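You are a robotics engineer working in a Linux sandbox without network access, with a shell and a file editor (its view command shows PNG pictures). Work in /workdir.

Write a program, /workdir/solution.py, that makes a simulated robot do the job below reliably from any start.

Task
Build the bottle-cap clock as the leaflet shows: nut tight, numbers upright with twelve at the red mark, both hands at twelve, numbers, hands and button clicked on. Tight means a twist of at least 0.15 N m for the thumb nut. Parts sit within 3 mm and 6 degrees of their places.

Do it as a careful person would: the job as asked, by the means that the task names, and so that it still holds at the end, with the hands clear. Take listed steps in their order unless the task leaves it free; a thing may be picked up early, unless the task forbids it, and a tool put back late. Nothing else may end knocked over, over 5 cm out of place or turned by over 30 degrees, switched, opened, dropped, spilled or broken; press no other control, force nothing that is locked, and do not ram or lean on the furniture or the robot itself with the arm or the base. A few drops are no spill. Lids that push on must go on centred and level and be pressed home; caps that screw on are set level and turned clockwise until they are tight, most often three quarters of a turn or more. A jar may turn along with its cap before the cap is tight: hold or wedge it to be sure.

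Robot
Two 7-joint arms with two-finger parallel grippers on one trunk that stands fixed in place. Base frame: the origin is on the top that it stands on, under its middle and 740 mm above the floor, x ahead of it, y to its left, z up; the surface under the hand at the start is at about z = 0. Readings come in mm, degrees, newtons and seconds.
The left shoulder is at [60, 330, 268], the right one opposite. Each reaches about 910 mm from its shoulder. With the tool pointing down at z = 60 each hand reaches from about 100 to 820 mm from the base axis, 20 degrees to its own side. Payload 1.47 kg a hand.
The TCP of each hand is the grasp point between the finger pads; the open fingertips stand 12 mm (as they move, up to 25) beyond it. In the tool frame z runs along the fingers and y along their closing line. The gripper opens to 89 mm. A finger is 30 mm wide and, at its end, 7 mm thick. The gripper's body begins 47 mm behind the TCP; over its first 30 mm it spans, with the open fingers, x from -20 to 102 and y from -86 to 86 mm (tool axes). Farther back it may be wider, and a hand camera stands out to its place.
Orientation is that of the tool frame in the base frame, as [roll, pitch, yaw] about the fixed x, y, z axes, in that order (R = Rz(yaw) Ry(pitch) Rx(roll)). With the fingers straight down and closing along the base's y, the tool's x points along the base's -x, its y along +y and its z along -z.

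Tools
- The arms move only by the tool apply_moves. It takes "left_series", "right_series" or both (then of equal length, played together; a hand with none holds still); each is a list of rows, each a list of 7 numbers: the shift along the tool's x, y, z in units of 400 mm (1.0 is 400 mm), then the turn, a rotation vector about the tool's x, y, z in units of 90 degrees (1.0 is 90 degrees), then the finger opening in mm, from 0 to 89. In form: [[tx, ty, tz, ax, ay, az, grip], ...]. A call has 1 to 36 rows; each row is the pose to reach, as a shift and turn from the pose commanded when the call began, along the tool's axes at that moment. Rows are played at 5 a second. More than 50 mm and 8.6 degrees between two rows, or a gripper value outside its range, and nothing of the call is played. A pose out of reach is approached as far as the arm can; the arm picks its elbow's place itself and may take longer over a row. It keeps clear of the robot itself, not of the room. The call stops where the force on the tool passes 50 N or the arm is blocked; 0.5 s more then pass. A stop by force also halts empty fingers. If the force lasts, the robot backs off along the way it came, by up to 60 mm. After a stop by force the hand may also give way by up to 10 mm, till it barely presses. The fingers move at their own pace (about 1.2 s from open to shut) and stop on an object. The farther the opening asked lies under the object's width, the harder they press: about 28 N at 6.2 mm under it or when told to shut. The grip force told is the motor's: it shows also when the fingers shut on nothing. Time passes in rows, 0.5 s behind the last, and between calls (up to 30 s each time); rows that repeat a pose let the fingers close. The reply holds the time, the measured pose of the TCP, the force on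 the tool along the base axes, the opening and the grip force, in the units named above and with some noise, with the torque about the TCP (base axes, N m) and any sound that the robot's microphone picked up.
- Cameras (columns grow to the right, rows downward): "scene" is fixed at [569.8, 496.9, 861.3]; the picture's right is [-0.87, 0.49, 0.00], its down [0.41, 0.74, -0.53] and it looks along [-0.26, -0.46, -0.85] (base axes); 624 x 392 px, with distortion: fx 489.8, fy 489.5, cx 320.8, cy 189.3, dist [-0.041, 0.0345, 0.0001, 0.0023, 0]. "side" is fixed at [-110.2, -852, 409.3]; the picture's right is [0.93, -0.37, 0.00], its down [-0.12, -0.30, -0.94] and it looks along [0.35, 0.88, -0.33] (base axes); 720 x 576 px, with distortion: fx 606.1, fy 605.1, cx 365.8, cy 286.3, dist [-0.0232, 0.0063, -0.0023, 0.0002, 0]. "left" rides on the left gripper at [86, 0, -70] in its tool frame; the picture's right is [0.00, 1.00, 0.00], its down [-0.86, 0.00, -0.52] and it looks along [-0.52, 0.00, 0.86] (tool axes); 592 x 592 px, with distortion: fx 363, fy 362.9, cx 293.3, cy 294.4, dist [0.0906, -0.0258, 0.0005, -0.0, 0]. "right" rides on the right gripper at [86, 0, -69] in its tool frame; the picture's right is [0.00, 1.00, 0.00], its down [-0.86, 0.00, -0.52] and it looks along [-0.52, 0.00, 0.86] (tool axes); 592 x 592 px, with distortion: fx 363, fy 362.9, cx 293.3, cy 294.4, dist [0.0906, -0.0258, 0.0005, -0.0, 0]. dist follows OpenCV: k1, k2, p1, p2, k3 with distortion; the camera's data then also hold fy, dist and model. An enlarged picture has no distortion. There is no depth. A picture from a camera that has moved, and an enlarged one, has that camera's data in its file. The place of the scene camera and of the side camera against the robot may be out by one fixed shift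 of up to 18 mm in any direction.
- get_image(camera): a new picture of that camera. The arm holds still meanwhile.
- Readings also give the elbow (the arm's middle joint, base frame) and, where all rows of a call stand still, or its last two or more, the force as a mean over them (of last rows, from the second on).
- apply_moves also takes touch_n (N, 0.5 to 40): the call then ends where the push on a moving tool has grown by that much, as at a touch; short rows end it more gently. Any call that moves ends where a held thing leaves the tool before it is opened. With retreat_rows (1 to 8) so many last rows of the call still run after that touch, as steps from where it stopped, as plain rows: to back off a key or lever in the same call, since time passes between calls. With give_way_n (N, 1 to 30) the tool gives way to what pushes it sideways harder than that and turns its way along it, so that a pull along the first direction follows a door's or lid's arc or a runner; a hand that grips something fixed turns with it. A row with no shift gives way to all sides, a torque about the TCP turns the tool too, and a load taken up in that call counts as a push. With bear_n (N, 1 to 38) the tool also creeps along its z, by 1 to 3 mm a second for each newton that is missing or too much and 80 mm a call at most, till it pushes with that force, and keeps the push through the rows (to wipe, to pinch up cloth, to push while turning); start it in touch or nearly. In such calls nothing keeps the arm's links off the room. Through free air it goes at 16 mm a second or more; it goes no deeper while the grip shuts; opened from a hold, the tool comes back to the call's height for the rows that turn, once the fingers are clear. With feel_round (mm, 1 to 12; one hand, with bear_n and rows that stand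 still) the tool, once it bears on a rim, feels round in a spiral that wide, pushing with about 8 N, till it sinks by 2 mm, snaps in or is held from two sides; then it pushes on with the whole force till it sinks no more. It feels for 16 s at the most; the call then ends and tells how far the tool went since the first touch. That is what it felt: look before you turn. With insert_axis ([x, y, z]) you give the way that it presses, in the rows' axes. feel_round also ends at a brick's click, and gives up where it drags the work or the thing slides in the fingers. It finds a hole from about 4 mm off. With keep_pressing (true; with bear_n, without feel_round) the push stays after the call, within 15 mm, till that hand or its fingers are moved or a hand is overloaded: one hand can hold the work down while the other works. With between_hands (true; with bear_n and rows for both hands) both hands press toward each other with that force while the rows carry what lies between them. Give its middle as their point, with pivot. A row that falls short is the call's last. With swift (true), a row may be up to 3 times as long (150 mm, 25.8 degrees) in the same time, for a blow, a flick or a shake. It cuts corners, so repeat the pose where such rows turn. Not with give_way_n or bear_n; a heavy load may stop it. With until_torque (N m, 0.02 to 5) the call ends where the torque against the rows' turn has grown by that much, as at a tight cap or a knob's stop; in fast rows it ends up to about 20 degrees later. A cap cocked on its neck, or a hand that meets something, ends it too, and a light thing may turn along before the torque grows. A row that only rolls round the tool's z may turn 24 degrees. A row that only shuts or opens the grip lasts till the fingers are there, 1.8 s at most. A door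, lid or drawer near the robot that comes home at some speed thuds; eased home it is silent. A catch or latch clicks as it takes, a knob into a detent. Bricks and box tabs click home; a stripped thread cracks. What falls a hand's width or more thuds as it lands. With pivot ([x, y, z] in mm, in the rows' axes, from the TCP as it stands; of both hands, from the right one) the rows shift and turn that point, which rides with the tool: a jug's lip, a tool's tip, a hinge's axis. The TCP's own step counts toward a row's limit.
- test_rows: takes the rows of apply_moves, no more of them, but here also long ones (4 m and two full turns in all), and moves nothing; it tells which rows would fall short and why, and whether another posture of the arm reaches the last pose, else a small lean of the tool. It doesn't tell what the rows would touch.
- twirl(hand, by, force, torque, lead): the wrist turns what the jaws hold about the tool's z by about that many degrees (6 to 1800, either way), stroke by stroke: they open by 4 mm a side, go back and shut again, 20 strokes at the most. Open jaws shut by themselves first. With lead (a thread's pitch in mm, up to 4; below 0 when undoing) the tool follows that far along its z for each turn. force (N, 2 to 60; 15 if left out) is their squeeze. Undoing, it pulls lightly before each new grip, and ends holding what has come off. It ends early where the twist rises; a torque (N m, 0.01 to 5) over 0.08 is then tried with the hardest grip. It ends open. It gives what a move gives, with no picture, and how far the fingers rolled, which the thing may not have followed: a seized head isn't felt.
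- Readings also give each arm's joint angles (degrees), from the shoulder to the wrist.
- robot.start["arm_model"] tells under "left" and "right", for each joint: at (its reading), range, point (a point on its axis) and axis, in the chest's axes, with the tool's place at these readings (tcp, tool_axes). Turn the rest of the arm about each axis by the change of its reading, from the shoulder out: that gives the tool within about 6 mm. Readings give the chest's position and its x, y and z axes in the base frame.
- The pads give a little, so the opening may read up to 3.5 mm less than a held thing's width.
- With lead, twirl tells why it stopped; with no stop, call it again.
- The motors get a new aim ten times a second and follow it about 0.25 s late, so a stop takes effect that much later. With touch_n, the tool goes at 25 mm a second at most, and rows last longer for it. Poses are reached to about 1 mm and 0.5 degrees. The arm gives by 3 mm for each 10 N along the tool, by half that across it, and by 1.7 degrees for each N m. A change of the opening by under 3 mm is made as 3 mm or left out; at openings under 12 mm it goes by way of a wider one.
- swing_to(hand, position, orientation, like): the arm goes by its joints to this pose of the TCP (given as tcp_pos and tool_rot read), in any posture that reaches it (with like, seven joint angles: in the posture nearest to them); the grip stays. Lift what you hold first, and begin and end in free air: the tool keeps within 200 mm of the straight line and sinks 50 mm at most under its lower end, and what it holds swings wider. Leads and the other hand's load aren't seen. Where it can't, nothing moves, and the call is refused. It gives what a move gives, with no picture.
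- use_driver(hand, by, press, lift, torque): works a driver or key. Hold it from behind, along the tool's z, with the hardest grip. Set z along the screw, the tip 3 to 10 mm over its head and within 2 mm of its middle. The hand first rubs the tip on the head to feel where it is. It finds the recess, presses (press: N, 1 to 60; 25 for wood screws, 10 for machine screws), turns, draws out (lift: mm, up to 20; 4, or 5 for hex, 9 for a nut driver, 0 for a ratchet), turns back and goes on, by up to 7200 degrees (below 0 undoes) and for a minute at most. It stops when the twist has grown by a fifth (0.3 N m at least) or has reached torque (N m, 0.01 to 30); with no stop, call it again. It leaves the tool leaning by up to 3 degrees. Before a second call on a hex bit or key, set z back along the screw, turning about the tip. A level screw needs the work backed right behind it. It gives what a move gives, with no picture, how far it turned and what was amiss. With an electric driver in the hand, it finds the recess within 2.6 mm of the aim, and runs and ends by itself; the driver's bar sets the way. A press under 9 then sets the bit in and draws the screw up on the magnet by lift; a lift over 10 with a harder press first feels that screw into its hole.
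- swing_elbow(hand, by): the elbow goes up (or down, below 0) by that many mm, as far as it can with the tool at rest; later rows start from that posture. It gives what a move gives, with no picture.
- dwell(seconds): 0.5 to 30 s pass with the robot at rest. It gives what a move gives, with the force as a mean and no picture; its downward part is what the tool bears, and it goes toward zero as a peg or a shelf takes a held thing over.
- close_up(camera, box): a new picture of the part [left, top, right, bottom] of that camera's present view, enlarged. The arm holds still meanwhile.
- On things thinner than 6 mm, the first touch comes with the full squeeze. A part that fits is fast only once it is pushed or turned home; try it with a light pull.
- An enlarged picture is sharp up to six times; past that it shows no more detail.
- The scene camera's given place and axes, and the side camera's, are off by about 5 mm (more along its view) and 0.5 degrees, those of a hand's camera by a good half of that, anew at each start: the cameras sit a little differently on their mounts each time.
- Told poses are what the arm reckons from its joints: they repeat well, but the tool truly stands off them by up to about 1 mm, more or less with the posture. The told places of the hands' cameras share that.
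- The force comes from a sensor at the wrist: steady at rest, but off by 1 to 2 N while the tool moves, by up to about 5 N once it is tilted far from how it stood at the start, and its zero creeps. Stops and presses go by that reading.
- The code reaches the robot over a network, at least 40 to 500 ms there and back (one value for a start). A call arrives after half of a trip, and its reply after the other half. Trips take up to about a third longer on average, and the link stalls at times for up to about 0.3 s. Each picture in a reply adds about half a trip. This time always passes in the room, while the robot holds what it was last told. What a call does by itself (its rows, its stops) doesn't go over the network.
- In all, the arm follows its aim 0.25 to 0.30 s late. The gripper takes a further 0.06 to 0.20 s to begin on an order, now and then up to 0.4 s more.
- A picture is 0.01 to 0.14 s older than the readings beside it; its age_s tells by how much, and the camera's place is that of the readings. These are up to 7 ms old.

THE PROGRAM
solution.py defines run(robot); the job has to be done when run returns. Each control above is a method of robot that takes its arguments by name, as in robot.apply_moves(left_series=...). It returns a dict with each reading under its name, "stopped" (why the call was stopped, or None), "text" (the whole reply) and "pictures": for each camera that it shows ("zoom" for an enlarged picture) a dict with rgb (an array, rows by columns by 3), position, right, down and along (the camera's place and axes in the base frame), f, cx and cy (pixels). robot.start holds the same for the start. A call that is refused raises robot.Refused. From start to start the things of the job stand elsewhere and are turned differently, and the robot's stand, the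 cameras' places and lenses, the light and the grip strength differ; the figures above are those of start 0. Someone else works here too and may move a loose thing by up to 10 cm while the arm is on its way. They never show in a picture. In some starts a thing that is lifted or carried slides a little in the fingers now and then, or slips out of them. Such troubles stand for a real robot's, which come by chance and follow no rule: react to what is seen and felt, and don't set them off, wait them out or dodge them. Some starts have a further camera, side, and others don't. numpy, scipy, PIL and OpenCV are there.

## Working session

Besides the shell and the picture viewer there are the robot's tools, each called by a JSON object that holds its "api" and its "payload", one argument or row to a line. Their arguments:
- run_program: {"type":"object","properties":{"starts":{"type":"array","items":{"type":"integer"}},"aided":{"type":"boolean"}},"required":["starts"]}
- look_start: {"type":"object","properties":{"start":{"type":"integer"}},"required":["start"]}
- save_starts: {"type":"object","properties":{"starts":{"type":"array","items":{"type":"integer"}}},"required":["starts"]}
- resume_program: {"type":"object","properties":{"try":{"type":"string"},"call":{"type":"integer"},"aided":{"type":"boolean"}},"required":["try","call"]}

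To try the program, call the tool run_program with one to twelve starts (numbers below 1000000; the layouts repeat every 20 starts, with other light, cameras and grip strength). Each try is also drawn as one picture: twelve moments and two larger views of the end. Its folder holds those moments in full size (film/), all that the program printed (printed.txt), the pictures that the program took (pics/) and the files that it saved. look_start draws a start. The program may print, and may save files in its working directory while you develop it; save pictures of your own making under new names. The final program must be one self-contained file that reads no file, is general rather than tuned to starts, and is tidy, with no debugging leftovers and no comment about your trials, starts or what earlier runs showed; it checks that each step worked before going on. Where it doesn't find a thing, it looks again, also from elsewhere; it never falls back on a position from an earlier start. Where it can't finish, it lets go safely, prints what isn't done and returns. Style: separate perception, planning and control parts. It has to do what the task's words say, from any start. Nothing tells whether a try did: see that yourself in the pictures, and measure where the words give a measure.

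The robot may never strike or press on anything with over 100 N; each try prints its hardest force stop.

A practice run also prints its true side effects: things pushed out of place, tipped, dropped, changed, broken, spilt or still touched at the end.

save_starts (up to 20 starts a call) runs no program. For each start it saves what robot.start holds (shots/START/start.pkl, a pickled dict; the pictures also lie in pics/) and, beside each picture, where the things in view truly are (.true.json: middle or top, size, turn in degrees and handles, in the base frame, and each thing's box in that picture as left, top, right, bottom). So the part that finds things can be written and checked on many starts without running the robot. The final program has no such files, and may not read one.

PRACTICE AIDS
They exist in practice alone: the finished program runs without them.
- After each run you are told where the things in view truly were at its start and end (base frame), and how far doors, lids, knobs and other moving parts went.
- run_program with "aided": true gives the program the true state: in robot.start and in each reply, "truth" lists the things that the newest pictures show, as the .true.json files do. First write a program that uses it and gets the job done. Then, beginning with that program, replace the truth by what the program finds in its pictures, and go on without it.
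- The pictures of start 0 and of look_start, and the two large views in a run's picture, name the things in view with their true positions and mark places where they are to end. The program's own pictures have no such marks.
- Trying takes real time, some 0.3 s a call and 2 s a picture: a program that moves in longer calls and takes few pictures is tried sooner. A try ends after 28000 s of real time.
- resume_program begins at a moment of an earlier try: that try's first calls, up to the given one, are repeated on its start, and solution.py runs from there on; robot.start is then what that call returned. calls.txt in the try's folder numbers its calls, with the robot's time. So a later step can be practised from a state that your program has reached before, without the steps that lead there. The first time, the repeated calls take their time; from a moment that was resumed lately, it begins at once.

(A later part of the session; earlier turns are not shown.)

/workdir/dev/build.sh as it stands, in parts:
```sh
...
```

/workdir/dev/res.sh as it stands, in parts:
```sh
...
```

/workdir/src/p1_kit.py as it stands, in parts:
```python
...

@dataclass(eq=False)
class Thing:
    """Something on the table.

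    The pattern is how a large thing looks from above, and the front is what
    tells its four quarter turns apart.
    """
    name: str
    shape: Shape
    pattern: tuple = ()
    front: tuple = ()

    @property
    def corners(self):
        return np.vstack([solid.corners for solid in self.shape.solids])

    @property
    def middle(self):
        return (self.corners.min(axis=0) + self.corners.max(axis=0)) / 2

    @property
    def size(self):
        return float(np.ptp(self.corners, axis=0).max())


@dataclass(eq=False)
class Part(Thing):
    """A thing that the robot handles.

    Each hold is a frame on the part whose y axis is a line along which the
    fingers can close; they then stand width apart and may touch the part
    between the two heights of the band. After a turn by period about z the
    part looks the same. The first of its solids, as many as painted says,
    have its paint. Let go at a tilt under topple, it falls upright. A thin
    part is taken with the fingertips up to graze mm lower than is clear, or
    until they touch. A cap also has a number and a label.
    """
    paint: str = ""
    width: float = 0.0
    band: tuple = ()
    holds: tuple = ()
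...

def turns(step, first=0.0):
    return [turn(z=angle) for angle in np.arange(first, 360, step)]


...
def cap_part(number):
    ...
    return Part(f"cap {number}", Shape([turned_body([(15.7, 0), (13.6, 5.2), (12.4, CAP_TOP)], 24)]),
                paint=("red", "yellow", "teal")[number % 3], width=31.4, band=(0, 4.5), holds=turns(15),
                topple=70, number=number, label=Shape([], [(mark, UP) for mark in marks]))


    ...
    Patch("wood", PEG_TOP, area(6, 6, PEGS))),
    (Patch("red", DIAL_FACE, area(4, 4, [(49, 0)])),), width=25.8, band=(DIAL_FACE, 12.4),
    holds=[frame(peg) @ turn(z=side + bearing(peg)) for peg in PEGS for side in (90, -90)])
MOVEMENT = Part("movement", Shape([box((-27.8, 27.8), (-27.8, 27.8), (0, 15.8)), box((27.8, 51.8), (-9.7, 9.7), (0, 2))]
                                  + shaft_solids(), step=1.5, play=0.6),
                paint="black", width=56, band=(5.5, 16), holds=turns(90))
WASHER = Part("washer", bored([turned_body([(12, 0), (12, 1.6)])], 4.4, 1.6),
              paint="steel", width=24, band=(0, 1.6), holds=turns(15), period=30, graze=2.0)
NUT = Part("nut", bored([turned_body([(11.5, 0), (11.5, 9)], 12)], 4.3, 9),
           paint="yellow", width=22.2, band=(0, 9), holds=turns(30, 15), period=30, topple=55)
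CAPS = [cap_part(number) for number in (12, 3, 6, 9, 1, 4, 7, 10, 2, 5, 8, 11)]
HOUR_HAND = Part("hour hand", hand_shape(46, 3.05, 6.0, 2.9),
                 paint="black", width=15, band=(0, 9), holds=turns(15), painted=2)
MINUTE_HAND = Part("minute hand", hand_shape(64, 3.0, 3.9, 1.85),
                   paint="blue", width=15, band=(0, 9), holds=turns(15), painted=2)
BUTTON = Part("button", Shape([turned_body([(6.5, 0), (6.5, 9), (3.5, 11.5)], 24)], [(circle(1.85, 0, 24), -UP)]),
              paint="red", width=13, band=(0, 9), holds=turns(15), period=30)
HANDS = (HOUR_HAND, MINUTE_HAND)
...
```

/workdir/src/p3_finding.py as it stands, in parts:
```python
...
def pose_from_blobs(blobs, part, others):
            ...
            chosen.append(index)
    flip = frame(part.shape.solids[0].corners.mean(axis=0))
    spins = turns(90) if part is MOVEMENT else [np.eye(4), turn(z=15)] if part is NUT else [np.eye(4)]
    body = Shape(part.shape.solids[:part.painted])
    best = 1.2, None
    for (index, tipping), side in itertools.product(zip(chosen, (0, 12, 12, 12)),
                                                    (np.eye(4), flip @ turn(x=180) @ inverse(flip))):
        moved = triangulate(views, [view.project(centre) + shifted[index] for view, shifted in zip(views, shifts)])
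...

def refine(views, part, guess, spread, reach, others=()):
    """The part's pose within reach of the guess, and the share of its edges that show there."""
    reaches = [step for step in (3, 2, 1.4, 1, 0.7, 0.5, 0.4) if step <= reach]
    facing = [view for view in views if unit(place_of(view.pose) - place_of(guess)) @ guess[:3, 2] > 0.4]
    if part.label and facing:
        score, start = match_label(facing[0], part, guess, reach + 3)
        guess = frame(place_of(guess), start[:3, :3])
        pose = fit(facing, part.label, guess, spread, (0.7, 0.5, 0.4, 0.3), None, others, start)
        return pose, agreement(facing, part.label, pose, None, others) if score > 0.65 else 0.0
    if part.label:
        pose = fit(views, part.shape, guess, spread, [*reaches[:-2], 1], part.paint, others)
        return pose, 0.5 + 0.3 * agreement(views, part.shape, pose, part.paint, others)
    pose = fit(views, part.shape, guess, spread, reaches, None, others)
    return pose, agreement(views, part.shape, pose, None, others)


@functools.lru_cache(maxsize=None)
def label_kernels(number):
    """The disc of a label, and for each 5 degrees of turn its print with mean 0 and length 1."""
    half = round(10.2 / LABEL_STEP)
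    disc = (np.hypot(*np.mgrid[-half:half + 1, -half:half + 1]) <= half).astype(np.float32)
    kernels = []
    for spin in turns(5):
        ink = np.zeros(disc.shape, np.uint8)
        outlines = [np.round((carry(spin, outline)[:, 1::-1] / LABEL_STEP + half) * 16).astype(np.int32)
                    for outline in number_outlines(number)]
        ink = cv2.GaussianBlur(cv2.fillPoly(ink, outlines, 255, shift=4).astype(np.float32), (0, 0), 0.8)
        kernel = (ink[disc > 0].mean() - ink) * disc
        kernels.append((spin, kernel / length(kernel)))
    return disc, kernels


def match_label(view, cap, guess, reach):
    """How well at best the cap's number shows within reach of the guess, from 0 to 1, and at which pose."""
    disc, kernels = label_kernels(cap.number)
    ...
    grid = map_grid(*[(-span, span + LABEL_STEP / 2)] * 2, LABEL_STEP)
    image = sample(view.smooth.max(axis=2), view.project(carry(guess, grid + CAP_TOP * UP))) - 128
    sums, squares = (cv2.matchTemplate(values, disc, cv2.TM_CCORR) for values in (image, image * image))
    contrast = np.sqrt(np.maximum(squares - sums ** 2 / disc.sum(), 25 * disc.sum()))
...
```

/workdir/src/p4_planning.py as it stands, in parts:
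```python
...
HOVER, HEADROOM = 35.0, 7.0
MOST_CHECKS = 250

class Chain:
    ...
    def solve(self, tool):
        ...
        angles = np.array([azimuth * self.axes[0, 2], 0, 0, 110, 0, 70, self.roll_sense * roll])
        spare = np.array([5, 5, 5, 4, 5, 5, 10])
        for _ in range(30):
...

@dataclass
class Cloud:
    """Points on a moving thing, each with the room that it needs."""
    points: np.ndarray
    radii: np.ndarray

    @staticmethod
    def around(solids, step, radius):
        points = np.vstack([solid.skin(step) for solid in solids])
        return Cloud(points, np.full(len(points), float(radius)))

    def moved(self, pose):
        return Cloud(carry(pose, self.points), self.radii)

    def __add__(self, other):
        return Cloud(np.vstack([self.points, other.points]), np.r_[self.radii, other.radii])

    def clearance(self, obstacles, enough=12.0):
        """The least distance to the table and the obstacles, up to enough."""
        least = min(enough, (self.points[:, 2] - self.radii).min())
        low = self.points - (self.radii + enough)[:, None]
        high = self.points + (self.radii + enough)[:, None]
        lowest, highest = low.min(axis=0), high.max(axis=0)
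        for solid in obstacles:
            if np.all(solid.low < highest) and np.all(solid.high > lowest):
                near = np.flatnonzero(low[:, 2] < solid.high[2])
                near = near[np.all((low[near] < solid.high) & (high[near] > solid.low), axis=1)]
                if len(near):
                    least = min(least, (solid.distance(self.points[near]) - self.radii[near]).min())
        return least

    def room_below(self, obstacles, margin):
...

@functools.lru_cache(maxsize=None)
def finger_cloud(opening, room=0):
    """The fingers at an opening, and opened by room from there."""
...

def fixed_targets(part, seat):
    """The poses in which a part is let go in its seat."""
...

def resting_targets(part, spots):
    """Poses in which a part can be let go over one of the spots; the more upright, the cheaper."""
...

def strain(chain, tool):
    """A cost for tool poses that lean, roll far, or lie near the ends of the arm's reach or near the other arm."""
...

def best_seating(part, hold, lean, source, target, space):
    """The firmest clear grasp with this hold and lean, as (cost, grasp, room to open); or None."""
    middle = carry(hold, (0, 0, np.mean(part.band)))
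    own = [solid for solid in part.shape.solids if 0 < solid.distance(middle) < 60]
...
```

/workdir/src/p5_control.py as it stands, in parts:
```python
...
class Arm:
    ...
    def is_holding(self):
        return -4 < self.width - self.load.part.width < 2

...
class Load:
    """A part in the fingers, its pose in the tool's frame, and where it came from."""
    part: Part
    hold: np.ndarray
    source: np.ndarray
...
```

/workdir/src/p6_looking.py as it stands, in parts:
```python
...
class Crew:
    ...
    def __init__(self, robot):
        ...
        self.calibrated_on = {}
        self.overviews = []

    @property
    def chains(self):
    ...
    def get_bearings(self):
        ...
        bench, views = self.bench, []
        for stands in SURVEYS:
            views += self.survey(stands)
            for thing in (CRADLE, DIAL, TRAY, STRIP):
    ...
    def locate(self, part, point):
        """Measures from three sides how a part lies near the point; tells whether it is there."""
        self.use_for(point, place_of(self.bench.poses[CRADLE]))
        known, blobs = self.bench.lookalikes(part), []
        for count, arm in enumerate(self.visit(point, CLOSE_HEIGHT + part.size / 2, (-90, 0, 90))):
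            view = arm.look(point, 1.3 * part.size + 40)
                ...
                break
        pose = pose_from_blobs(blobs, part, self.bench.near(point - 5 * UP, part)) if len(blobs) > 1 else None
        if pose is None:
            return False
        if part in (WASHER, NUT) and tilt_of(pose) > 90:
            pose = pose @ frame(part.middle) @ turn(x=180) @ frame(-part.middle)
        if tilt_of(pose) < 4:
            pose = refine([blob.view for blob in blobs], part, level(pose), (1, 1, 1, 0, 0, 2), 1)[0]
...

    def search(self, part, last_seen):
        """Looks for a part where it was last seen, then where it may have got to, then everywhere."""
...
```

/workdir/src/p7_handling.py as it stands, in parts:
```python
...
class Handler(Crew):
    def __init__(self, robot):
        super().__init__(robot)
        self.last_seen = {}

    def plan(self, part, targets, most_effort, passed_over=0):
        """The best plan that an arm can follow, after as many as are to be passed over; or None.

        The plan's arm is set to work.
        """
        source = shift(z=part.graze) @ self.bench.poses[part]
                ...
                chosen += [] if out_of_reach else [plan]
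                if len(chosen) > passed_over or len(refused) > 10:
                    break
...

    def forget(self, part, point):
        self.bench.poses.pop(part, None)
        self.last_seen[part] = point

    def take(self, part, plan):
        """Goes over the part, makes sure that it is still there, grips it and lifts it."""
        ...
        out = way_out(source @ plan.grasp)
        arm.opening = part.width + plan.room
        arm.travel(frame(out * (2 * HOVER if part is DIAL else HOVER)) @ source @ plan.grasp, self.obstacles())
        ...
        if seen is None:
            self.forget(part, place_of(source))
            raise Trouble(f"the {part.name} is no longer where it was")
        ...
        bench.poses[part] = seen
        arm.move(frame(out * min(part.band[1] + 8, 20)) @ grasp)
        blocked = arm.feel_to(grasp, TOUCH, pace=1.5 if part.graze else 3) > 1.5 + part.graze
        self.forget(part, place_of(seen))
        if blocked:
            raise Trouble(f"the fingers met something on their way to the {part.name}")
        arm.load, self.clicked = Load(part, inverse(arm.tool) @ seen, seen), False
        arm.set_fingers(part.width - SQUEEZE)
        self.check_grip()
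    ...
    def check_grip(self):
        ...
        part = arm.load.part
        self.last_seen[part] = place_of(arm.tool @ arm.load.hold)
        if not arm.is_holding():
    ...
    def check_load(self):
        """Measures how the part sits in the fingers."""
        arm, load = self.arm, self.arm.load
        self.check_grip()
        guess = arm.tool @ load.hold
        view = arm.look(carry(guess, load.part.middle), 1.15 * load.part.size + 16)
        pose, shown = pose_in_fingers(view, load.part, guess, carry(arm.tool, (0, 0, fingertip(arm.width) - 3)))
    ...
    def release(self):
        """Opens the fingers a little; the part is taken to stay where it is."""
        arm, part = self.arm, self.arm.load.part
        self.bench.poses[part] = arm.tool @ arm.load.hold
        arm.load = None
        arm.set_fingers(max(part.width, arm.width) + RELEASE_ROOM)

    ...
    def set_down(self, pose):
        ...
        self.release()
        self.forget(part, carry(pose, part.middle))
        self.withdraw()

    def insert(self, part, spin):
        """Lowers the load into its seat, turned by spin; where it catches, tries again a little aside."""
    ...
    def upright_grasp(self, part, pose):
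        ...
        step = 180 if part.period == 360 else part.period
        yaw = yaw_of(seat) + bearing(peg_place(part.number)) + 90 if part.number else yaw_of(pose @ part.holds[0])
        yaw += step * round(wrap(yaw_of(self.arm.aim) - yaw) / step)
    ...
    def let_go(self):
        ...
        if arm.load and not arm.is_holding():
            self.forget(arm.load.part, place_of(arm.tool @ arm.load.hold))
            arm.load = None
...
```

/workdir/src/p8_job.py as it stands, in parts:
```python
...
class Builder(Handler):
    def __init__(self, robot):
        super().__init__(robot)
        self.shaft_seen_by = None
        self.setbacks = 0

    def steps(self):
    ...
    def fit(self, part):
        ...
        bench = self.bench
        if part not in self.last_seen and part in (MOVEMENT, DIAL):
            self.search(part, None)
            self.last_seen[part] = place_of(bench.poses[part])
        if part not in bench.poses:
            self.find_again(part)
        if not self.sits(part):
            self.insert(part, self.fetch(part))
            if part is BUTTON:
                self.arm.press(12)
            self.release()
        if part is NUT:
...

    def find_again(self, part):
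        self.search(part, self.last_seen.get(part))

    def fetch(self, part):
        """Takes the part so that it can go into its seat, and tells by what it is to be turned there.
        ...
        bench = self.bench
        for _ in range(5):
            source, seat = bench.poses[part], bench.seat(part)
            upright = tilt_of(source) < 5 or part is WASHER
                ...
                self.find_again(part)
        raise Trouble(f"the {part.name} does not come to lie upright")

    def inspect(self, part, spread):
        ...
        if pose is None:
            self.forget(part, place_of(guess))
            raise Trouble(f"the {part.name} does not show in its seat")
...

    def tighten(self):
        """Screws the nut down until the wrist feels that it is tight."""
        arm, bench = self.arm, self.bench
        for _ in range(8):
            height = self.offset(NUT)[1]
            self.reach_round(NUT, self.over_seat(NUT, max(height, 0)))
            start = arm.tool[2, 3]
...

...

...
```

```bash
cd /workdir; cat > tmp/t4.py <<'E'
exec(open('/workdir/dev/common.py').read())
kit={t.name:t for t in LEAFLET}
cases=[]
for d in sorted(glob.glob('/workdir/runs/02[35]*')):
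    run=os.path.basename(d)
    for l in open(d+'/log.txt'):
        m=re.match(r'  (?:refine|held|SLID) (cap \d+) v \[?(\d+)\]? (\[.*?\])',l)
        if m:
            p=eval(m[3])
            if p[4]<10: cases.append((run,int(m[2]),kit[m[1]],shift(*p[:3])@turn(z=p[3])))
print(len(cases))
def variant(kind,view,cap,guess,reach=5):
    disc, kernels = label_kernels(cap.number)
    span = (len(disc) // 2 + round(reach / LABEL_STEP)) * LABEL_STEP
    grid = map_grid(*[(-span, span + LABEL_STEP / 2)] * 2, LABEL_STEP)
    src={'max':view.smooth.max(axis=2),'min':view.smooth.min(axis=2),'mean':view.smooth.mean(axis=2)}[kind[0]]
    image = sample(src, view.project(carry(guess, grid + CAP_TOP * UP)))
    if kind[1]:
        white=cv2.morphologyEx(image,cv2.MORPH_CLOSE,cv2.getStructuringElement(cv2.MORPH_ELLIPSE,(kind[1],)*2))
        image=(image-white) if kind[2]==0 else 200*(image+10)/(white+10)-200
    else: image=image-128
    sums, squares = (cv2.matchTemplate(values, disc, cv2.TM_CCORR) for values in (image, image * image))
    contrast = np.sqrt(np.maximum(squares - sums ** 2 / disc.sum(), 25 * disc.sum()))
    return max((cv2.matchTemplate(image, k, cv2.TM_CCORR) / contrast).max() for _,k in kernels)
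kinds=[('max',0,0),('mean',0,0),('mean',15,0),('mean',15,1),('min',15,1),('max',15,1),('mean',21,1)]
R=[];W=[]
for i,(run,n,cap,g) in enumerate(cases):
    v=V(run,n); R.append([variant(k,v,cap,g) for k in kinds])
    if i%8==0: W.append([max(variant(k,v,c,g) for c in CAPS if c is not cap and c.paint==cap.paint) for k in kinds])
R=np.array(R);W=np.array(W)
for j,k in enumerate(kinds): print(k,np.sort(R[:,j])[:8],np.median(R[:,j]).round(2),'wrong',np.sort(W[:,j])[-5:])
for i in np.argsort(R[:,3])[:6]: print(cases[i][:2],cases[i][2].name,R[i])
E
time python3 tmp/t4.py
```

```text
352
('max', 0, 0) [0.41 0.5  0.54 0.66 0.66 0.67 0.68 0.72] 0.94 wrong [0.79 0.8  0.81 0.81 0.82]
('mean', 0, 0) [0.4  0.5  0.61 0.65 0.67 0.69 0.73 0.73] 0.94 wrong [0.79 0.8  0.81 0.81 0.82]
('mean', 15, 0) [0.43 0.81 0.81 0.81 0.83 0.83 0.84 0.9 ] 0.97 wrong [0.81 0.81 0.82 0.83 0.89]
('mean', 15, 1) [0.43 0.81 0.82 0.82 0.83 0.85 0.85 0.91] 0.97 wrong [0.81 0.81 0.82 0.82 0.88]
('min', 15, 1) [0.4  0.8  0.81 0.81 0.83 0.84 0.84 0.91] 0.97 wrong [0.81 0.81 0.81 0.83 0.88]
('max', 15, 1) [0.41 0.84 0.84 0.84 0.85 0.85 0.86 0.9 ] 0.97 wrong [0.81 0.81 0.82 0.83 0.88]
('mean', 21, 1) [0.4  0.82 0.82 0.82 0.83 0.85 0.85 0.91] 0.97 wrong [0.81 0.81 0.82 0.83 0.88]
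('025_start49', 116) cap 7 [0.41 0.4  0.43 0.43 0.4  0.41 0.4 ]
('023_start24', 108) cap 6 [0.81 0.79 0.81 0.81 0.8  0.84 0.82]
('023_start24', 106) cap 6 [0.8  0.79 0.81 0.82 0.81 0.84 0.82]
('023_start24', 107) cap 6 [0.8  0.79 0.81 0.82 0.81 0.84 0.82]
('023_start24', 105) cap 6 [0.79 0.78 0.83 0.83 0.83 0.85 0.83]
('025_start48', 110) cap 10 [0.74 0.73 0.83 0.85 0.84 0.85 0.85]
real	3m58.542s
user	3m57.191s
sys	0m0.327s
```

```bash
cd /workdir; cat dev/ed.py; rm -rf src_v2; cp -r src src_v2; cat > tmp/e1.py <<'E'
exec(open('/workdir/dev/ed.py').read())
# ---- kit
between('p1','@dataclass(eq=False)\nclass Part(Thing):','def turns(','''@dataclass(eq=False)
class Grip:
    """A way to hold a part.

    Each hold is a frame on the part whose y axis is a line along which the
    fingers can close; they then stand width apart and may touch the part
    between the two heights of the band. A makeshift grip has a cost.
    """
    width: float
    band: tuple
    holds: list
    cost: float = 0.0


@dataclass(eq=False)
class Part(Thing):
    """A thing that the robot handles, by the first of its grips where it can.

    After a turn by period about z it looks the same. The first of its solids,
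    as many as painted says, have its paint. Let go at a tilt under topple, it
    falls upright. A thin part is taken with the fingertips up to graze mm
    lower than is clear, or until they touch. A cap also has a number and a label.
    """
    paint: str = ""
    grips: tuple = ()
    period: float = 360.0
    painted: int = 1
    topple: float = 35.0
    graze: float = 0.0
    number: int = 0
    label: Shape = None

    @property
    def width(self):
        return self.grips[0].width

    def turned_over(self, pose):
        """The pose with the part's main body in the same place, but upside down."""
        middle = frame(self.shape.solids[0].corners.mean(axis=0))
        return pose @ middle @ turn(x=180) @ inverse(middle)


''')
sub('p1','''paint=("red", "yellow", "teal")[number % 3], width=31.4, band=(0, 4.5), holds=turns(15),''','''paint=("red", "yellow", "teal")[number % 3], grips=[Grip(31.4, (0, 4.5), turns(15))],''')
sub('p1','''    (Patch("red", DIAL_FACE, area(4, 4, [(49, 0)])),), width=25.8, band=(DIAL_FACE, 12.4),
    holds=[frame(peg) @ turn(z=side + bearing(peg)) for peg in PEGS for side in (90, -90)])''','''    (Patch("red", DIAL_FACE, area(4, 4, [(49, 0)])),),
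    grips=[Grip(25.8, (DIAL_FACE, 12.4), [frame(peg) @ turn(z=side + bearing(peg)) for peg in PEGS for side in (90, -90)])])''')
sub('p1','paint="black", width=56, band=(5.5, 16), holds=turns(90))','paint="black", grips=[Grip(56, (5.5, 16), turns(90)), Grip(8, (22, 33), turns(15), 1.2)])')
sub('p1','paint="steel", width=24, band=(0, 1.6), holds=turns(15), period=30','paint="steel", grips=[Grip(24, (0, 1.6), turns(15))], period=30')
sub('p1','paint="yellow", width=22.2, band=(0, 9), holds=turns(30, 15), period=30','paint="yellow", grips=[Grip(22.2, (0, 9), turns(30, 15))], period=30')
sub('p1','paint="black", width=15, band=(0, 9), holds=turns(15), painted=2','paint="black", grips=[Grip(15, (0, 9), turns(15))], painted=2')
sub('p1','paint="blue", width=15, band=(0, 9), holds=turns(15), painted=2','paint="blue", grips=[Grip(15, (0, 9), turns(15))], painted=2')
sub('p1','paint="red", width=13, band=(0, 9), holds=turns(15), period=30','paint="red", grips=[Grip(13, (0, 9), turns(15))], period=30')
# ---- finding
sub('p3','''    image = sample(view.smooth.max(axis=2), view.project(carry(guess, grid + CAP_TOP * UP))) - 128
''','''    image = sample(view.smooth.max(axis=2), view.project(carry(guess, grid + CAP_TOP * UP))) + 10
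    paper = cv2.morphologyEx(image, cv2.MORPH_CLOSE, cv2.getStructuringElement(cv2.MORPH_ELLIPSE, (15, 15)))
    image = 200 * (image / paper - 1)
''')
sub('p3','''    flip = frame(part.shape.solids[0].corners.mean(axis=0))
''','')
sub('p3','''    for (index, tipping), side in itertools.product(zip(chosen, (0, 12, 12, 12)),
                                                    (np.eye(4), flip @ turn(x=180) @ inverse(flip))):''','''    for (index, tipping), side in itertools.product(zip(chosen, (0, 12, 12, 12)), (np.eye(4), part.turned_over(np.eye(4)))):''')
between('p3','def refine(','@functools.lru_cache(maxsize=None)\ndef label_kernels','''def refine(views, part, guess, spread, reach, others=()):
    """The part's pose within reach of the guess, and the share of its edges that show there."""
    reaches = [step for step in (3, 2, 1.4, 1, 0.7, 0.5, 0.4) if step <= reach]
    if not part.label:
        pose = fit(views, part.shape, guess, spread, reaches, None, others)
        return pose, share_shown(views, part.shape, pose, None, others)
    facing = [view for view in views if faces(guess, view) > 0.4]
    if facing:
        score, start = match_label(facing[0], part, guess, reach + 3)
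        guess = frame(place_of(guess), start[:3, :3])
        pose = fit(facing, part.label, guess, spread, (0.7, 0.5, 0.4, 0.3), None, others, start)
        return pose, share_shown(facing, part.label, pose, None, others) if score > 0.65 else 0.0
    pose = fit(views, part.shape, guess, spread, [*reaches[:-2], 1], part.paint, others)
    inside = [sample(view.paint(part.paint), view.project(carry(pose, [circle(6, CAP_TOP)]))).mean()
              for view in views if faces(pose, view) < -0.6]
    if np.mean(inside or [1]) < 0.3:
        return pose, 0.0
    return pose, 0.5 + 0.3 * share_shown(views, part.shape, pose, part.paint, others)


def faces(pose, view):
    """How squarely the top of a thing faces the camera, from -1 to 1."""
    return unit(place_of(view.pose) - place_of(pose)) @ pose[:3, 2]


def share_shown(views, shape, pose, paint, others):
    """The share of a shape's edges that show; between several views the arm's own errors are allowed for."""
    if len(views) == 1:
        return agreement(views, shape, pose, paint, others)
    own_poses = [fit([view], shape, pose, (0.3, 0.3, 0.3, 0, 0, 0), (1, 0.5), paint, others) for view in views]
    return np.mean([agreement([view], shape, own, paint, others) for view, own in zip(views, own_poses)])


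''')
# ---- planning
sub('p4','spare = np.array([5, 5, 5, 4, 5, 5, 10])','spare = np.array([5, 5, 5, 3, 5, 5, 10])')
between('p4','@dataclass\nclass Plan:','def fixed_targets(','''@dataclass
class Plan:
    """How to move a part: the grip, the tool's pose on the part, where that is to end, and the room to open."""
    chain: Chain
    grip: Grip
    grasp: np.ndarray
    target: np.ndarray
    room: float


def grasp_on(grip, hold, lean, aside=0.0, depth=0.0):
    """The tool's pose on a part; the middle of the band lies aside on the pads and depth behind their tips."""
    return (hold @ shift(z=np.mean(grip.band)) @ turn(x=180) @ turn(y=lean)
            @ shift(x=-aside, z=depth - fingertip(grip.width)))


@functools.lru_cache(maxsize=None)
def seatings(grip, lean):
    """Places for a part on the pads as (cost, aside, depth), those that hold it best first."""
    line = np.linspace((0, 0, grip.band[0]), (0, 0, grip.band[1]), 12)
    options = []
    for aside, depth in itertools.product((0, -5, 5, -9, 9, -11.5, 11.5), np.arange(-1, 8, 0.5)):
        x, _, z = carry(inverse(grasp_on(grip, np.eye(4), lean, aside, depth)), line).T
        inside = np.minimum(PAD_HALF_WIDTH - np.abs(x), fingertip(grip.width) - z)
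        held = np.clip(inside / 2.5, 0, 1).mean()
        if held > 0.35:
            options.append((2 * (1 - held) + 0.03 * abs(aside) + 0.02 * depth, aside, depth))
    return sorted(options)


''')
between('p4','def resting_targets(','def strain(','''def resting_targets(part, spots, tilt, leeway):
    """Poses in which a part can be let go over one of the spots, within leeway of a tilt."""
    corners, middle = part.corners, part.middle

    def targets(chain, grasp):
        options = []
        for lean in range(-30, 61, 5):
            miss = abs(tilt_of(pointing_down((0, 0, 0), 0, lean) @ inverse(grasp)) - tilt)
            if miss <= leeway:
                options.append((miss / 8, lean))
        options.sort(key=lambda option: option[0] + lean_strain(abs(option[1])))
        found = []
        for (cost, lean), (rank, spot), roll in itertools.product(options[:3], enumerate(spots), (0, 90, -90)):
            pose = pointing_down((0, 0, 0), bearing(spot - chain.foot) + roll, lean) @ inverse(grasp)
            x, y, _ = spot - carry(pose, middle)
            pose = shift(x, y, -carry(pose, corners)[:, 2].min()) @ pose
            found += [(cost + 0.2 * rank + drop / 3, shift(z=drop) @ pose) for drop in (0, 3)]
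        return found

    return targets


def plan_moves(chains, part, source, targets, obstacles, most_effort):
    """Yields plans for taking a part from its source to one of the targets, the best first.

    targets(chain, grasp) lists (cost, pose of the part). The first chain is
    preferred. Candidates are only checked in full at the head of the queue.
    """
    queue, order, checked = [], itertools.count(), 0
    spaces = {grip: Space(part, grip, obstacles) for grip in part.grips}
    holds = [(grip, hold) for grip in part.grips for hold in grip.holds]
    for chain, (grip, hold), lean in itertools.product(chains, holds, range(-180, 180, 10)):
        effort = strain(chain, source @ grasp_on(grip, hold, lean)) + 0.7 * (chain is not chains[0])
        if effort < most_effort:
            queue.append((effort + grip.cost + hindrance(part, hold), next(order), (chain, grip, hold, lean, None)))
    heapq.heapify(queue)
    while queue:
        cost, _, entry = heapq.heappop(queue)
        if isinstance(entry, Plan):
            yield entry
            continue
        chain, grip, hold, lean, target = entry
        grasp, space = grasp_on(grip, hold, lean), spaces[grip]
        if target is None:
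            options = targets(chain, grasp)
            if options and space.best_seating(chain, hold, lean, [source]):
                for extra, target in options:
                    extra += strain(chain, target @ grasp)
                    heapq.heappush(queue, (cost + extra, next(order), (chain, grip, hold, lean, target)))
        elif checked < MOST_CHECKS:
            checked += 1
            best = space.best_seating(chain, hold, lean, [source, target])
            if best:
                heapq.heappush(queue, (cost + best[0] - 1.0, next(order), Plan(chain, grip, best[1], target, best[2])))


class Space:
    """The room that the obstacles leave to a hand that holds a part; answers are kept."""

    def __init__(self, part, grip, obstacles):
        self.part, self.grip, self.obstacles = part, grip, obstacles
        self.width, self.answers = round(grip.width), {}

    def recall(self, question, pose, decimals, work_out):
        key = question, (np.round(pose[:3] * (20, 20, 20, 1), decimals) + 0.0).tobytes()
        if key not in self.answers:
            self.answers[key] = work_out()
        return self.answers[key]

    def admits(self, chain, tool):
        """Whether the arm fits in there and on its way up from there."""
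        return self.recall(chain, tool, 0, lambda: all(
            arm_fits(chain, shift(z=z) @ tool, self.width + GRASP_ROOM, self.obstacles) for z in (0, HOVER + 15)))

    def spare(self, tool, room):
        """How far the fingers stay from everything, shut or opened by room."""
        near = self.recall(None, frame(place_of(tool) / 20), 0, lambda: [
            solid for solid in self.obstacles if solid.distance(place_of(tool)) < 130])
        return self.recall(room, tool, 1, lambda: finger_cloud(self.width, room).moved(tool).clearance(near, 1.5))

    def best_seating(self, chain, hold, lean, poses):
        """The firmest grasp that is clear at each pose of the part, as (cost, grasp, room to open at the first); or None."""
        grip, width, best = self.grip, self.width, None
        if not all(self.admits(chain, pose @ grasp_on(grip, hold, lean)) for pose in poses):
            return None
        middle = carry(hold, (0, 0, np.mean(grip.band)))
        own = [solid for solid in self.part.shape.solids if 0 < solid.distance(middle) < 60]
        tips = np.array([(x, y * width / 2, fingertip(width)) for x in (-16, 16) for y in (-1, 1)])
        for cost, aside, depth in seatings(grip, lean):
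            if best and (cost >= best[0] or len(poses) == 1):
                break
            grasp = grasp_on(grip, hold, lean, aside, depth)
            if min(carry(pose @ grasp, tips)[:, 2].min() for pose in poses) < 0.8:
                continue
            spare = min(self.spare(pose @ grasp, RELEASE_ROOM) for pose in poses)
            fingers = carry(grasp, finger_cloud(width, RELEASE_ROOM).points)
            if spare < 0.7 or any(solid.distance(fingers).min() < 0.7 for solid in own):
                continue
            if all(self.admits(chain, pose @ grasp) for pose in poses):
                for extra, room in ((0, GRASP_ROOM), (0.5, RELEASE_ROOM)):
                    least = min(spare, self.spare(poses[0] @ grasp, room))
                    total = cost + extra + 0.8 * (1.5 - least)
                    if least >= 0.7 and (best is None or total < best[0]):
                        best = total, grasp, room
        return best


''')
s=open('/workdir/src/p4_planning.py').read(); s=s[:s.index('\n\ndef best_seating(part, hold')]; open('/workdir/src/p4_planning.py','w').write(s)
sub('p4','MOST_CHECKS = 250','MOST_CHECKS = 1500')
# ---- control
sub('p5','return -4 < self.width - self.load.part.width < 2','return -4 < self.width - self.load.width < 2')
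sub('p5','''    """A part in the fingers, its pose in the tool's frame, and where it came from."""
    part: Part
''','''    """A part in the fingers, its width there, its pose in the tool's frame, and where it came from."""
    part: Part
    width: float
''')
E
python3 tmp/e1.py && python3 dev/planall.py
```

```text
def sub(path,old,new,count=1):
    path='/workdir/src/'+[f for f in __import__('os').listdir('/workdir/src') if f.startswith(path)][0]
    s=open(path).read(); assert s.count(old)>=1,(path,old); assert count!=1 or s.count(old)==1,('ambiguous',path,old); open(path,'w').write(s.replace(old,new))
def between(path,start,end,new):
    path='/workdir/src/'+[f for f in __import__('os').listdir('/workdir/src') if f.startswith(path)][0]
    s=open(path).read(); assert s.count(start)==1,(start,s.count(start)); a=s.index(start); b=s.index(end,a+len(start)) if end else len(s); open(path,'w').write(s[:a]+new+s[b:])
0 r 177 [('L', [-70.0, 10.0], 178), ('L', [-55.0, 10.0], 177), ('L', [-10.0, 20.0], 178), ('L', [170.0, 20.0], 178)] 1.4
1 r 176 [('R', [30.0, 0.0], 105), ('R', [-60.0, 0.0], 105), ('R', [-150.0, 0.0], 105), ('R', [120.0, 0.0], 105)] 1.0
2 r 211 [('L', [-66.0, 10.0], 173), ('L', [-6.0, 10.0], 175), ('L', [-21.0, 10.0], 173), ('L', [9.0, 10.0], 177)] 0.9
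3 r 171 [('L', [-70.0, 10.0], 178), ('L', [-40.0, 20.0], 173), ('L', [-100.0, 20.0], 172), ('L', [-85.0, 20.0], 171)] 1.9
4 r 277 [('L', [26.0, 10.0], 168), ('L', [11.0, 10.0], 166), ('L', [26.0, 10.0], 169), ('L', [41.0, 10.0], 171)] 0.4
5 r 330 [('L', [6.0, 0.0], 158), ('L', [-84.0, 0.0], 158), ('R', [96.0, 0.0], 152), ('R', [6.0, 0.0], 152)] 0.2
6 r 142 [('L', [11.0, 20.0], 176), ('L', [26.0, 20.0], 176), ('L', [-4.0, 20.0], 177), ('L', [41.0, 20.0], 177)] 1.0
7 r 451 [('R', [-5.0, 10.0], 178), ('R', [175.0, 10.0], 178), ('R', [70.0, 10.0], 170), ('R', [55.0, 10.0], 171)] 1.0
8 r 146 [('L', [19.0, 20.0], 177), ('L', [49.0, 20.0], 176), ('L', [34.0, 20.0], 175), ('L', [64.0, 20.0], 177)] 1.8
9 r 255 [('L', [102.0, 0.0], 172), ('L', [-168.0, 0.0], 172), ('L', [12.0, 0.0], 172), ('L', [-78.0, 0.0], 172)] 0.2
10 r 123 [('L', [-88.0, 20.0], 178), ('L', [-73.0, 20.0], 178), ('L', [-43.0, 30.0], 174), ('L', [-13.0, 30.0], 177)] 1.2
11 r 168 [('L', [-72.0, 20.0], 173), ('L', [-72.0, 20.0], 171), ('L', [153.0, 20.0], 176), ('L', [138.0, 20.0], 174)] 1.5
12 r 142 [('L', [-38.0, 20.0], 178), ('R', [-38.0, 10.0], 112), ('L', [-68.0, 20.0], 176), ('L', [-53.0, 20.0], 176)] 1.9
13 r 188 [('L', [-85.0, 10.0], 176), ('L', [155.0, 10.0], 178), ('L', [-70.0, 10.0], 176), ('L', [140.0, 10.0], 177)] 1.0
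14 r 105 [('L', [-29.0, 30.0], 176), ('L', [-29.0, 30.0], 175), ('L', [-14.0, 30.0], 174), ('L', [-44.0, 30.0], 177)] 0.5
15 r 223 [('L', [-130.0, 0.0], 178), ('L', [-175.0, 0.0], 178), ('L', [170.0, 0.0], 178), ('L', [-100.0, 0.0], 177)] 1.0
16 r 112 [('L', [-62.0, 30.0], 176), ('L', [-62.0, 30.0], 175), ('L', [-47.0, 30.0], 177), ('L', [-137.0, 30.0], 176)] 0.6
17 r 173 [('L', [-65.0, 10.0], 178), ('L', [-20.0, 20.0], 178), ('L', [160.0, 20.0], 178), ('L', [-35.0, 20.0], 174)] 1.6
18 r 319 [('L', [2.0, 10.0], 157), ('L', [17.0, 10.0], 160), ('R', [17.0, 10.0], 148), ('R', [2.0, 10.0], 151)] 0.5
19 r 201 [('L', [-49.0, 10.0], 175), ('L', [-34.0, 10.0], 176), ('L', [-19.0, 10.0], 178), ('L', [131.0, 10.0], 175)] 0.6
```

```bash
cd /workdir; cat > tmp/e2.py <<'E'
exec(open('/workdir/dev/ed.py').read())
sub('p1','Grip(8, (22, 33), turns(15), 1.2)','Grip(8, (22, 33), turns(15), 2.0)')
between('p4','def resting_targets(','def plan_moves(','''def resting_targets(part, spots, tilt, leeway, most_drop):
    """Poses in which a part can be let go over one of the spots, within leeway of a tilt."""
    corners, middle, body = part.corners, part.middle, body_cloud(round(part.width + GRASP_ROOM))

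    def targets(chain, grasp):
        options = []
        for lean in range(-60, 61, 5):
            pose = pointing_down((0, 0, 0), 0, lean) @ inverse(grasp)
            if abs(tilt_of(pose) - tilt) <= leeway:
                pose = shift(*-carry(pose, middle)[:2], -carry(pose, corners)[:, 2].min()) @ pose
                drop = max(0, 2 - body.moved(pose @ grasp).clearance(()))
                options += [(abs(tilt_of(pose) - tilt) / 8 + height / 3, lean, shift(z=height) @ pose)
                            for height in (drop, drop + 3) if height <= most_drop]
        options.sort(key=lambda option: option[0] + lean_strain(abs(option[1])))
        return [(cost + 0.2 * rank, frame(spot) @ turn(z=bearing(spot - chain.foot) + roll) @ pose)
                for cost, _, pose in options[:5] for rank, spot in enumerate(spots) for roll in (0, 90, -90, 150)]

    return targets


def ways_to_rest(part, tilt):
    """How a part at this tilt may be set down, as (tilt, leeway, most drop), the best way first.

    What can't be set upright in one go is laid on its side, and what lies in
    a corner is at least brought into the open.
    """
    ways = [(0, part.topple, 3)]
    if tilt > 105 and not part.number:
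        ways.append((90, 15, 3))
    if tilt > 60:
        ways += [(0, part.topple, 40), (90 if tilt < 135 and not part.number else 180, 30, 3)]
    return ways


''')
# looking
sub('p6','''        self.overviews = []
''','''        self.overviews = []
        self.last_seen = {}
''')
sub('p6','''        pose = pose_from_blobs(blobs, part, self.bench.near(point - 5 * UP, part)) if len(blobs) > 1 else None
        if pose is None:
            return False
        if part in (WASHER, NUT) and tilt_of(pose) > 90:
            pose = pose @ frame(part.middle) @ turn(x=180) @ frame(-part.middle)
''','''        blobs.sort(key=lambda blob: -blob.merit)
        poses = (pose_from_blobs(blobs[:count], part, self.bench.near(point - 5 * UP, part))
                 for count in range(len(blobs), 1, -1))
        pose = next((pose for pose in poses if pose is not None), None)
        if pose is None:
            return False
        top = self.last_seen[part][:3, 2] if part is NUT and part in self.last_seen else UP
        if part in (WASHER, NUT) and pose[:3, 2] @ top < 0:
            pose = part.turned_over(pose)
''')
sub('p6','''        """Measures from three sides how a part lies near the point; tells whether it is there."""''','''        """Measures from three sides how a part lies near the point; tells whether it is there.

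        The nut looks the same from both ends; its top is taken to be where it was last.
        """''')
between('p6','    def search(self, part, last_seen):','        for stands in SURVEYS:\n            if self.find_in','''    def forget(self, part, pose):
        """Notes that a part has to be looked for, and where to begin."""
        self.bench.poses.pop(part, None)
        self.last_seen[part] = pose

    def search(self, part):
        """Looks for a part where it was last seen, then where it may have got to, then everywhere."""
        bench = self.bench
        bench.poses.pop(part, None)
        if part not in self.last_seen and self.find_in(self.overviews, part):
            return
        for pose in [self.last_seen.get(part)] + [bench.poses[thing] for thing in (CRADLE, STRIP, TRAY)]:
            if pose is not None and self.find_in(self.wide_views(place_of(pose) * (1, 1, 0)), part):
                return
''')
# handling
sub('p7','''    def __init__(self, robot):
        super().__init__(robot)
        self.last_seen = {}

''','')
sub('p7','''    def forget(self, part, point):
        self.bench.poses.pop(part, None)
        self.last_seen[part] = point

''','')
sub('p7','arm.opening = part.width + plan.room','arm.opening = plan.grip.width + plan.room')
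sub('p7','self.forget(part, place_of(source))','self.forget(part, source)')
sub('p7','arm.move(frame(out * min(part.band[1] + 8, 20)) @ grasp)','arm.move(frame(out * min(plan.grip.band[1] + 8, 20)) @ grasp)')
sub('p7','self.forget(part, place_of(seen))','self.forget(part, seen)')
sub('p7','Load(part, inverse(arm.tool) @ seen, seen), False\n        arm.set_fingers(part.width - SQUEEZE)','Load(part, plan.grip.width, inverse(arm.tool) @ seen, seen), False\n        arm.set_fingers(plan.grip.width - SQUEEZE)')
sub('p7','self.last_seen[part] = place_of(arm.tool @ arm.load.hold)','self.last_seen[part] = arm.tool @ arm.load.hold')
sub('p7','''        arm, part = self.arm, self.arm.load.part
        self.bench.poses[part] = arm.tool @ arm.load.hold
        arm.load = None
        arm.set_fingers(max(part.width, arm.width) + RELEASE_ROOM)''','''        arm, load = self.arm, self.arm.load
        self.bench.poses[load.part] = arm.tool @ load.hold
        arm.load = None
        arm.set_fingers(max(load.width, arm.width) + RELEASE_ROOM)''')
sub('p7','self.forget(part, carry(pose, part.middle))','self.forget(part, pose)')
sub('p7','yaw_of(pose @ part.holds[0])','yaw_of(pose @ part.grips[0].holds[0])')
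sub('p7','self.forget(arm.load.part, place_of(arm.tool @ arm.load.hold))','self.forget(arm.load.part, arm.tool @ arm.load.hold)')
sub('p7','''    def insert(self, part, spin):''','''    def put_aside(self, part, point):
        """Sets a part down on the bare table near a point, more upright than it lay if need be."""
        bench = self.bench
        spots = bench.free_spots(part, point)
        plans = (self.plan(part, resting_targets(part, spots, *way), 5)
                 for way in ways_to_rest(part, tilt_of(bench.poses[part])))
        plan = next(filter(None, plans), None)
        if not plan:
            self.forget(part, bench.poses[part])
            raise Trouble(f"no grasp of the {part.name} is clear")
        self.take(part, plan)
        self.bring(shift(z=20) @ plan.target)
        self.set_down(plan.target)
        if not self.locate(part, carry(plan.target, part.middle)):
            self.search(part)

    def insert(self, part, spin):''')
sub('p7','''    def plan(self, part, targets, most_effort, passed_over=0):
        """The best plan that an arm can follow, after as many as are to be passed over; or None.

        The plan's arm is set to work.
        """''','''    def __init__(self, robot):
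        super().__init__(robot)
        self.setbacks = 0

    def plan(self, part, targets, most_effort):
        """The best plan that an arm can follow, or None; its arm is set to work.

        For every second setback of the present step one plan is passed over.
        """''')
sub('p7','len(chosen) > passed_over','len(chosen) > self.setbacks // 2')
# job
sub('p8','''        self.shaft_seen_by = None
        self.setbacks = 0
''','''        self.shaft_seen_by = None
''')
sub('p8','''        if part not in self.last_seen and part in (MOVEMENT, DIAL):
            self.search(part, None)
            self.last_seen[part] = place_of(bench.poses[part])
        if part not in bench.poses:
            self.find_again(part)
''','''        if part not in bench.poses or (part is DIAL and part not in self.last_seen):
            self.search(part)
            self.last_seen[part] = bench.poses[part]
''')
sub('p8','''    def find_again(self, part):
        self.search(part, self.last_seen.get(part))

''','')
between('p8','        for _ in range(5):\n            source, seat','        raise Trouble(f"the {part.name} does not come','''        for _ in range(6):
            source, seat = bench.poses[part], bench.seat(part)
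            upright = tilt_of(source) < 5 or part is WASHER
            plan = upright and self.plan(part, fixed_targets(part, seat), 3.5)
            if plan:
                if part not in (MOVEMENT, *CAPS) and self.shaft_seen_by is not self.arm:
                    self.measure_shaft()
                    self.shaft_seen_by = self.arm
                self.take(part, plan)
                return turn(z=yaw_of(inverse(seat) @ plan.target))
            self.put_aside(part, place_of((source + seat) / 2 if upright else source))
''')
sub('p8','self.forget(part, place_of(guess))','self.forget(part, guess)')
between('p8','    def tighten(self):','    def aim(','''    def tighten(self):
        """Screws the nut down until the wrist feels that it is tight."""
        arm, bench = self.arm, self.bench
        idle = 0
        for _ in range(8):
            height = self.offset(NUT)[1]
            self.reach_round(NUT, self.over_seat(NUT, max(height, 0)))
            idle += height < 1.5
            if idle > 2:
                self.take_nut_off()
            start = arm.tool[2, 3]
            tight = arm.screw(1800, NUT_TORQUE)
            bench.poses[NUT] = self.over_seat(NUT, max(height + arm.tool[2, 3] - start, 0))
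            if tight:
                self.withdraw()
                self.freshen()
                return
            self.inspect(NUT, (0.3, 0.3, 3, 1, 1, 10))
        raise Trouble("the nut does not become tight")

    def take_nut_off(self):
        """Grips a nut that spins freely on the washer, so that it is set aside and then turned over."""
        arm, bench = self.arm, self.bench
        pose = bench.poses.pop(NUT)
        spot = bench.free_spots(NUT, place_of(pose), 1)[0]
        arm.load = Load(NUT, NUT.width, inverse(arm.tool) @ pose, frame(spot, pose[:3, :3]))
        arm.set_fingers(NUT.width - SQUEEZE)
        self.reject_nut()

    def reject_nut(self):
        """The thread only bites with the nut the right way up."""
        load = self.arm.load
        load.hold, load.source = NUT.turned_over(load.hold), NUT.turned_over(load.source)
        raise Trouble("the nut does not catch the thread this way up")

''')
sub('p8','''            if part is BUTTON:
                self.arm.press(12)
''','''            if part is NUT and (inverse(bench.seat(NUT)) @ self.arm.tool @ self.arm.load.hold)[2, 3] < 2.5:
                self.reject_nut()
            if part is BUTTON:
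                self.arm.press(12)
''')
E
python3 tmp/e2.py; grep -n "last_seen\|find_again\|\.band\|\.holds" src/*.py | cut -c1-170
cat > dev/exp_press.py <<'E'
def _exp(self):
    self.use(self.arms['right'].chain); arm=self.arm
    arm.travel(pointing_down((330,-420,100),0),self.obstacles())
    for k in range(14):
        op=7.5; mode=k%2
        arm.set_fingers(23)
        top=pointing_down((330,-420,fingertip(op)),0)
        arm.move(shift(z=6)@top); arm.set_fingers(op); w0=arm.width
        if mode: arm.set_fingers(arm.width+0.3)
        w1=arm.width
        arm.feel_to(shift(z=-3)@top,TOUCH,pace=1.5); w2=arm.width
        arm.press(32); L('RES',mode,w0,w1,w2,arm.width,arm.reply['right_finger_force'])
        arm.move(shift(z=6)@top)
Builder.steps=lambda self:[functools.partial(_exp,self)]
E
cat > tmp/o.py <<'E'
import json; d=json.load(open('/workdir/dev/opt.json')); print(d)
E
dev/res.sh 025_start46 1; dev/build.sh dev/log.py dev/exp_press.py
```

```text
src/p4_planning.py:280:    return (hold @ shift(z=np.mean(grip.band)) @ turn(x=180) @ turn(y=lean)
src/p4_planning.py:287:    line = np.linspace((0, 0, grip.band[0]), (0, 0, grip.band[1]), 12)
src/p4_planning.py:346:    holds = [(grip, hold) for grip in part.grips for hold in grip.holds]
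src/p4_planning.py:401:        middle = carry(hold, (0, 0, np.mean(grip.band)))
src/p6_looking.py:23:        self.last_seen = {}
src/p6_looking.py:274:        top = self.last_seen[part][:3, 2] if part is NUT and part in self.last_seen else UP
src/p6_looking.py:298:        self.last_seen[part] = pose
src/p6_looking.py:304:        if part not in self.last_seen and self.find_in(self.overviews, part):
src/p6_looking.py:306:        for pose in [self.last_seen.get(part)] + [bench.poses[thing] for thing in (CRADLE, STRIP, TRAY)]:
src/p7_handling.py:58:        arm.move(frame(out * min(plan.grip.band[1] + 8, 20)) @ grasp)
src/p7_handling.py:71:        self.last_seen[part] = arm.tool @ arm.load.hold
src/p7_handling.py:150:        yaw = yaw_of(seat) + bearing(peg_place(part.number)) + 90 if part.number else yaw_of(pose @ part.grips[0].holds[0])
src/p8_job.py:42:        if part not in bench.poses or (part is DIAL and part not in self.last_seen):
src/p8_job.py:44:            self.last_seen[part] = bench.poses[part]
2562 solution.py
025_start46
STEP 1 movement after call 18 real 27
2576 solution.py
```

{"api": "resume_program", "payload": {
  "try": "025_start46",
  "call": 18
}}

```text
start 46: the program ran to its end; ended at 278 s after 114 calls; force stops 1, the hardest at 56 N; side effects: none; picture: runs/028_start46/film.png
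truly, at the start (base frame, mm): clock movement middle [206.0, 379.0, 29.0], turned -64.0 degrees; clock face board middle [438.0, 469.0, 42.0], turned -100.0 degrees; steel washer middle [435.0, 31.0, 21.0], turned -90.0 degrees; number cap middle [236.0, 8.0, 26.0], turned -115.0 degrees; number cap middle [205.0, -34.0, 26.0], turned -152.0 degrees; number cap middle [174.0, -75.0, 26.0], turned -122.0 degrees; number cap middle [143.0, -117.0, 26.0], turned -97.0 degrees; number cap middle [278.0, -23.0, 26.0], turned -137.0 degrees; number cap middle [247.0, -65.0, 26.0], turned -109.0 degrees; number cap middle [216.0, -107.0, 26.0], turned -159.0 degrees; number cap middle [185.0, -148.0, 26.0], turned -119.0 degrees; number cap middle [320.0, -54.0, 26.0], turned -142.0 degrees; number cap middle [289.0, -96.0, 26.0], turned -103.0 degrees; number cap middle [258.0, -138.0, 26.0], turned -133.0 degrees; number cap middle [226.0, -179.0, 26.0], turned -92.0 degrees; thumb nut middle [541.0, 68.0, 5.0], turned 162.0 degrees
truly, at the end (base frame, mm): clock movement middle [206.0, 379.0, 29.0], turned -64.0 degrees; clock face board middle [438.0, 469.0, 42.0], turned -100.0 degrees; steel washer middle [435.0, 31.0, 21.0], turned -90.0 degrees; number cap middle [236.0, 8.0, 26.0], turned -115.0 degrees; number cap middle [205.0, -34.0, 26.0], turned -152.0 degrees; number cap middle [174.0, -75.0, 26.0], turned -122.0 degrees; number cap middle [143.0, -117.0, 26.0], turned -97.0 degrees; number cap middle [278.0, -23.0, 26.0], turned -137.0 degrees; number cap middle [247.0, -65.0, 26.0], turned -109.0 degrees; number cap middle [216.0, -107.0, 26.0], turned -159.0 degrees; number cap middle [185.0, -148.0, 26.0], turned -119.0 degrees; number cap middle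 [320.0, -54.0, 26.0], turned -142.0 degrees; number cap middle [289.0, -96.0, 26.0], turned -103.0 degrees; number cap middle [258.0, -138.0, 26.0], turned -133.0 degrees; number cap middle [226.0, -179.0, 26.0], turned -92.0 degrees; thumb nut middle [541.0, 68.0, 5.0], turned 162.0 degrees
Setback: a press was stopped: stopped in row 13 (right hand): the force on the tool passed its limit at 56 N (the readings are from after the stop); the commanded pose is now the measured one.
Not fitted: movement, board, washer, nut, cap 12, cap 3, cap 6, cap 9, cap 1, cap 4, cap 7, cap 10, cap 2, cap 5, cap 8, cap 11, hour hand, minute hand, button.
```

```bash
cd /workdir; grep 'RES\|Error\|PRINT' runs/028*/log.txt
```

```text
PRINT Setback: a press was stopped: stopped in row 13 (right hand): the force on the tool passed its limit at 56 N (the readings are from after the stop); the commanded pose is now the measured one.
RES 0 7.3 7.3 7.3 7.3 0.2
RES 1 6.4 6.4 6.4 6.4 0.0
RES 0 6.8 6.8 6.8 6.8 0.1
RES 1 7.9 7.9 7.9 7.9 0.1
RES 0 7.9 7.9 7.9 7.3 0.0
RES 1 8.4 8.4 8.4 8.4 0.0
RES 0 6.8 6.8 6.8 6.8 0.1
RES 1 7.3 7.3 7.3 7.3 0.1
RES 0 6.8 6.8 6.8 6.8 0.0
RES 1 7.7 7.7 7.7 7.7 0.1
RES 0 7.3 7.3 7.3 7.3 0.1
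RES 1 6.4 6.4 6.4 6.4 0.0
RES 0 6.8 6.8 6.8 6.8 0.0
RES 1 7.9 7.9 7.9 7.9 0.1
PRINT Not fitted: movement, board, washer, nut, cap 12, cap 3, cap 6, cap 9, cap 1, cap 4, cap 7, cap 10, cap 2, cap 5, cap 8, cap 11, hour hand, minute hand, button.
```

```bash
cd /workdir; cat > dev/exp_press2.py <<'E'
def _press(self,force):
    touch=self.aim
    if _OPT.get('recommand'): self.opening=self.width+0.3
    for k in range(2,14):
        p=shift(z=-k)@touch
        self.note(self.robot.apply_moves(**self.rows([p,p,p]))); self.aim=p
        L('RES',k,self.force,self.tool[2,3],self.width,self.reply[self.side+'_finger_force'],self.clicked)
        if self.clicked or self.force[2]>42: break
    self.play([touch],2)
Arm.press=_press
E
dev/res.sh 025_start40 18 20; python3 - <<'E'
import json; d=json.load(open('/workdir/dev/opt.json')); d['attrs']={}; json.dump(d,open('/workdir/dev/opt.json','w'))
E
cat >> dev/log.py <<'E'
@_wrap(Builder,'__init__')
def _(old,self,robot):
    old(self,robot)
    for k,v in list(self.last_seen.items()):
        if np.shape(v)==(3,): self.last_seen[k]=frame(v)
E
dev/build.sh dev/log.py dev/exp_press2.py
```

```text
2562 solution.py
025_start40
STEP 18 hour hand after call 576 real 693
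2577 solution.py
```

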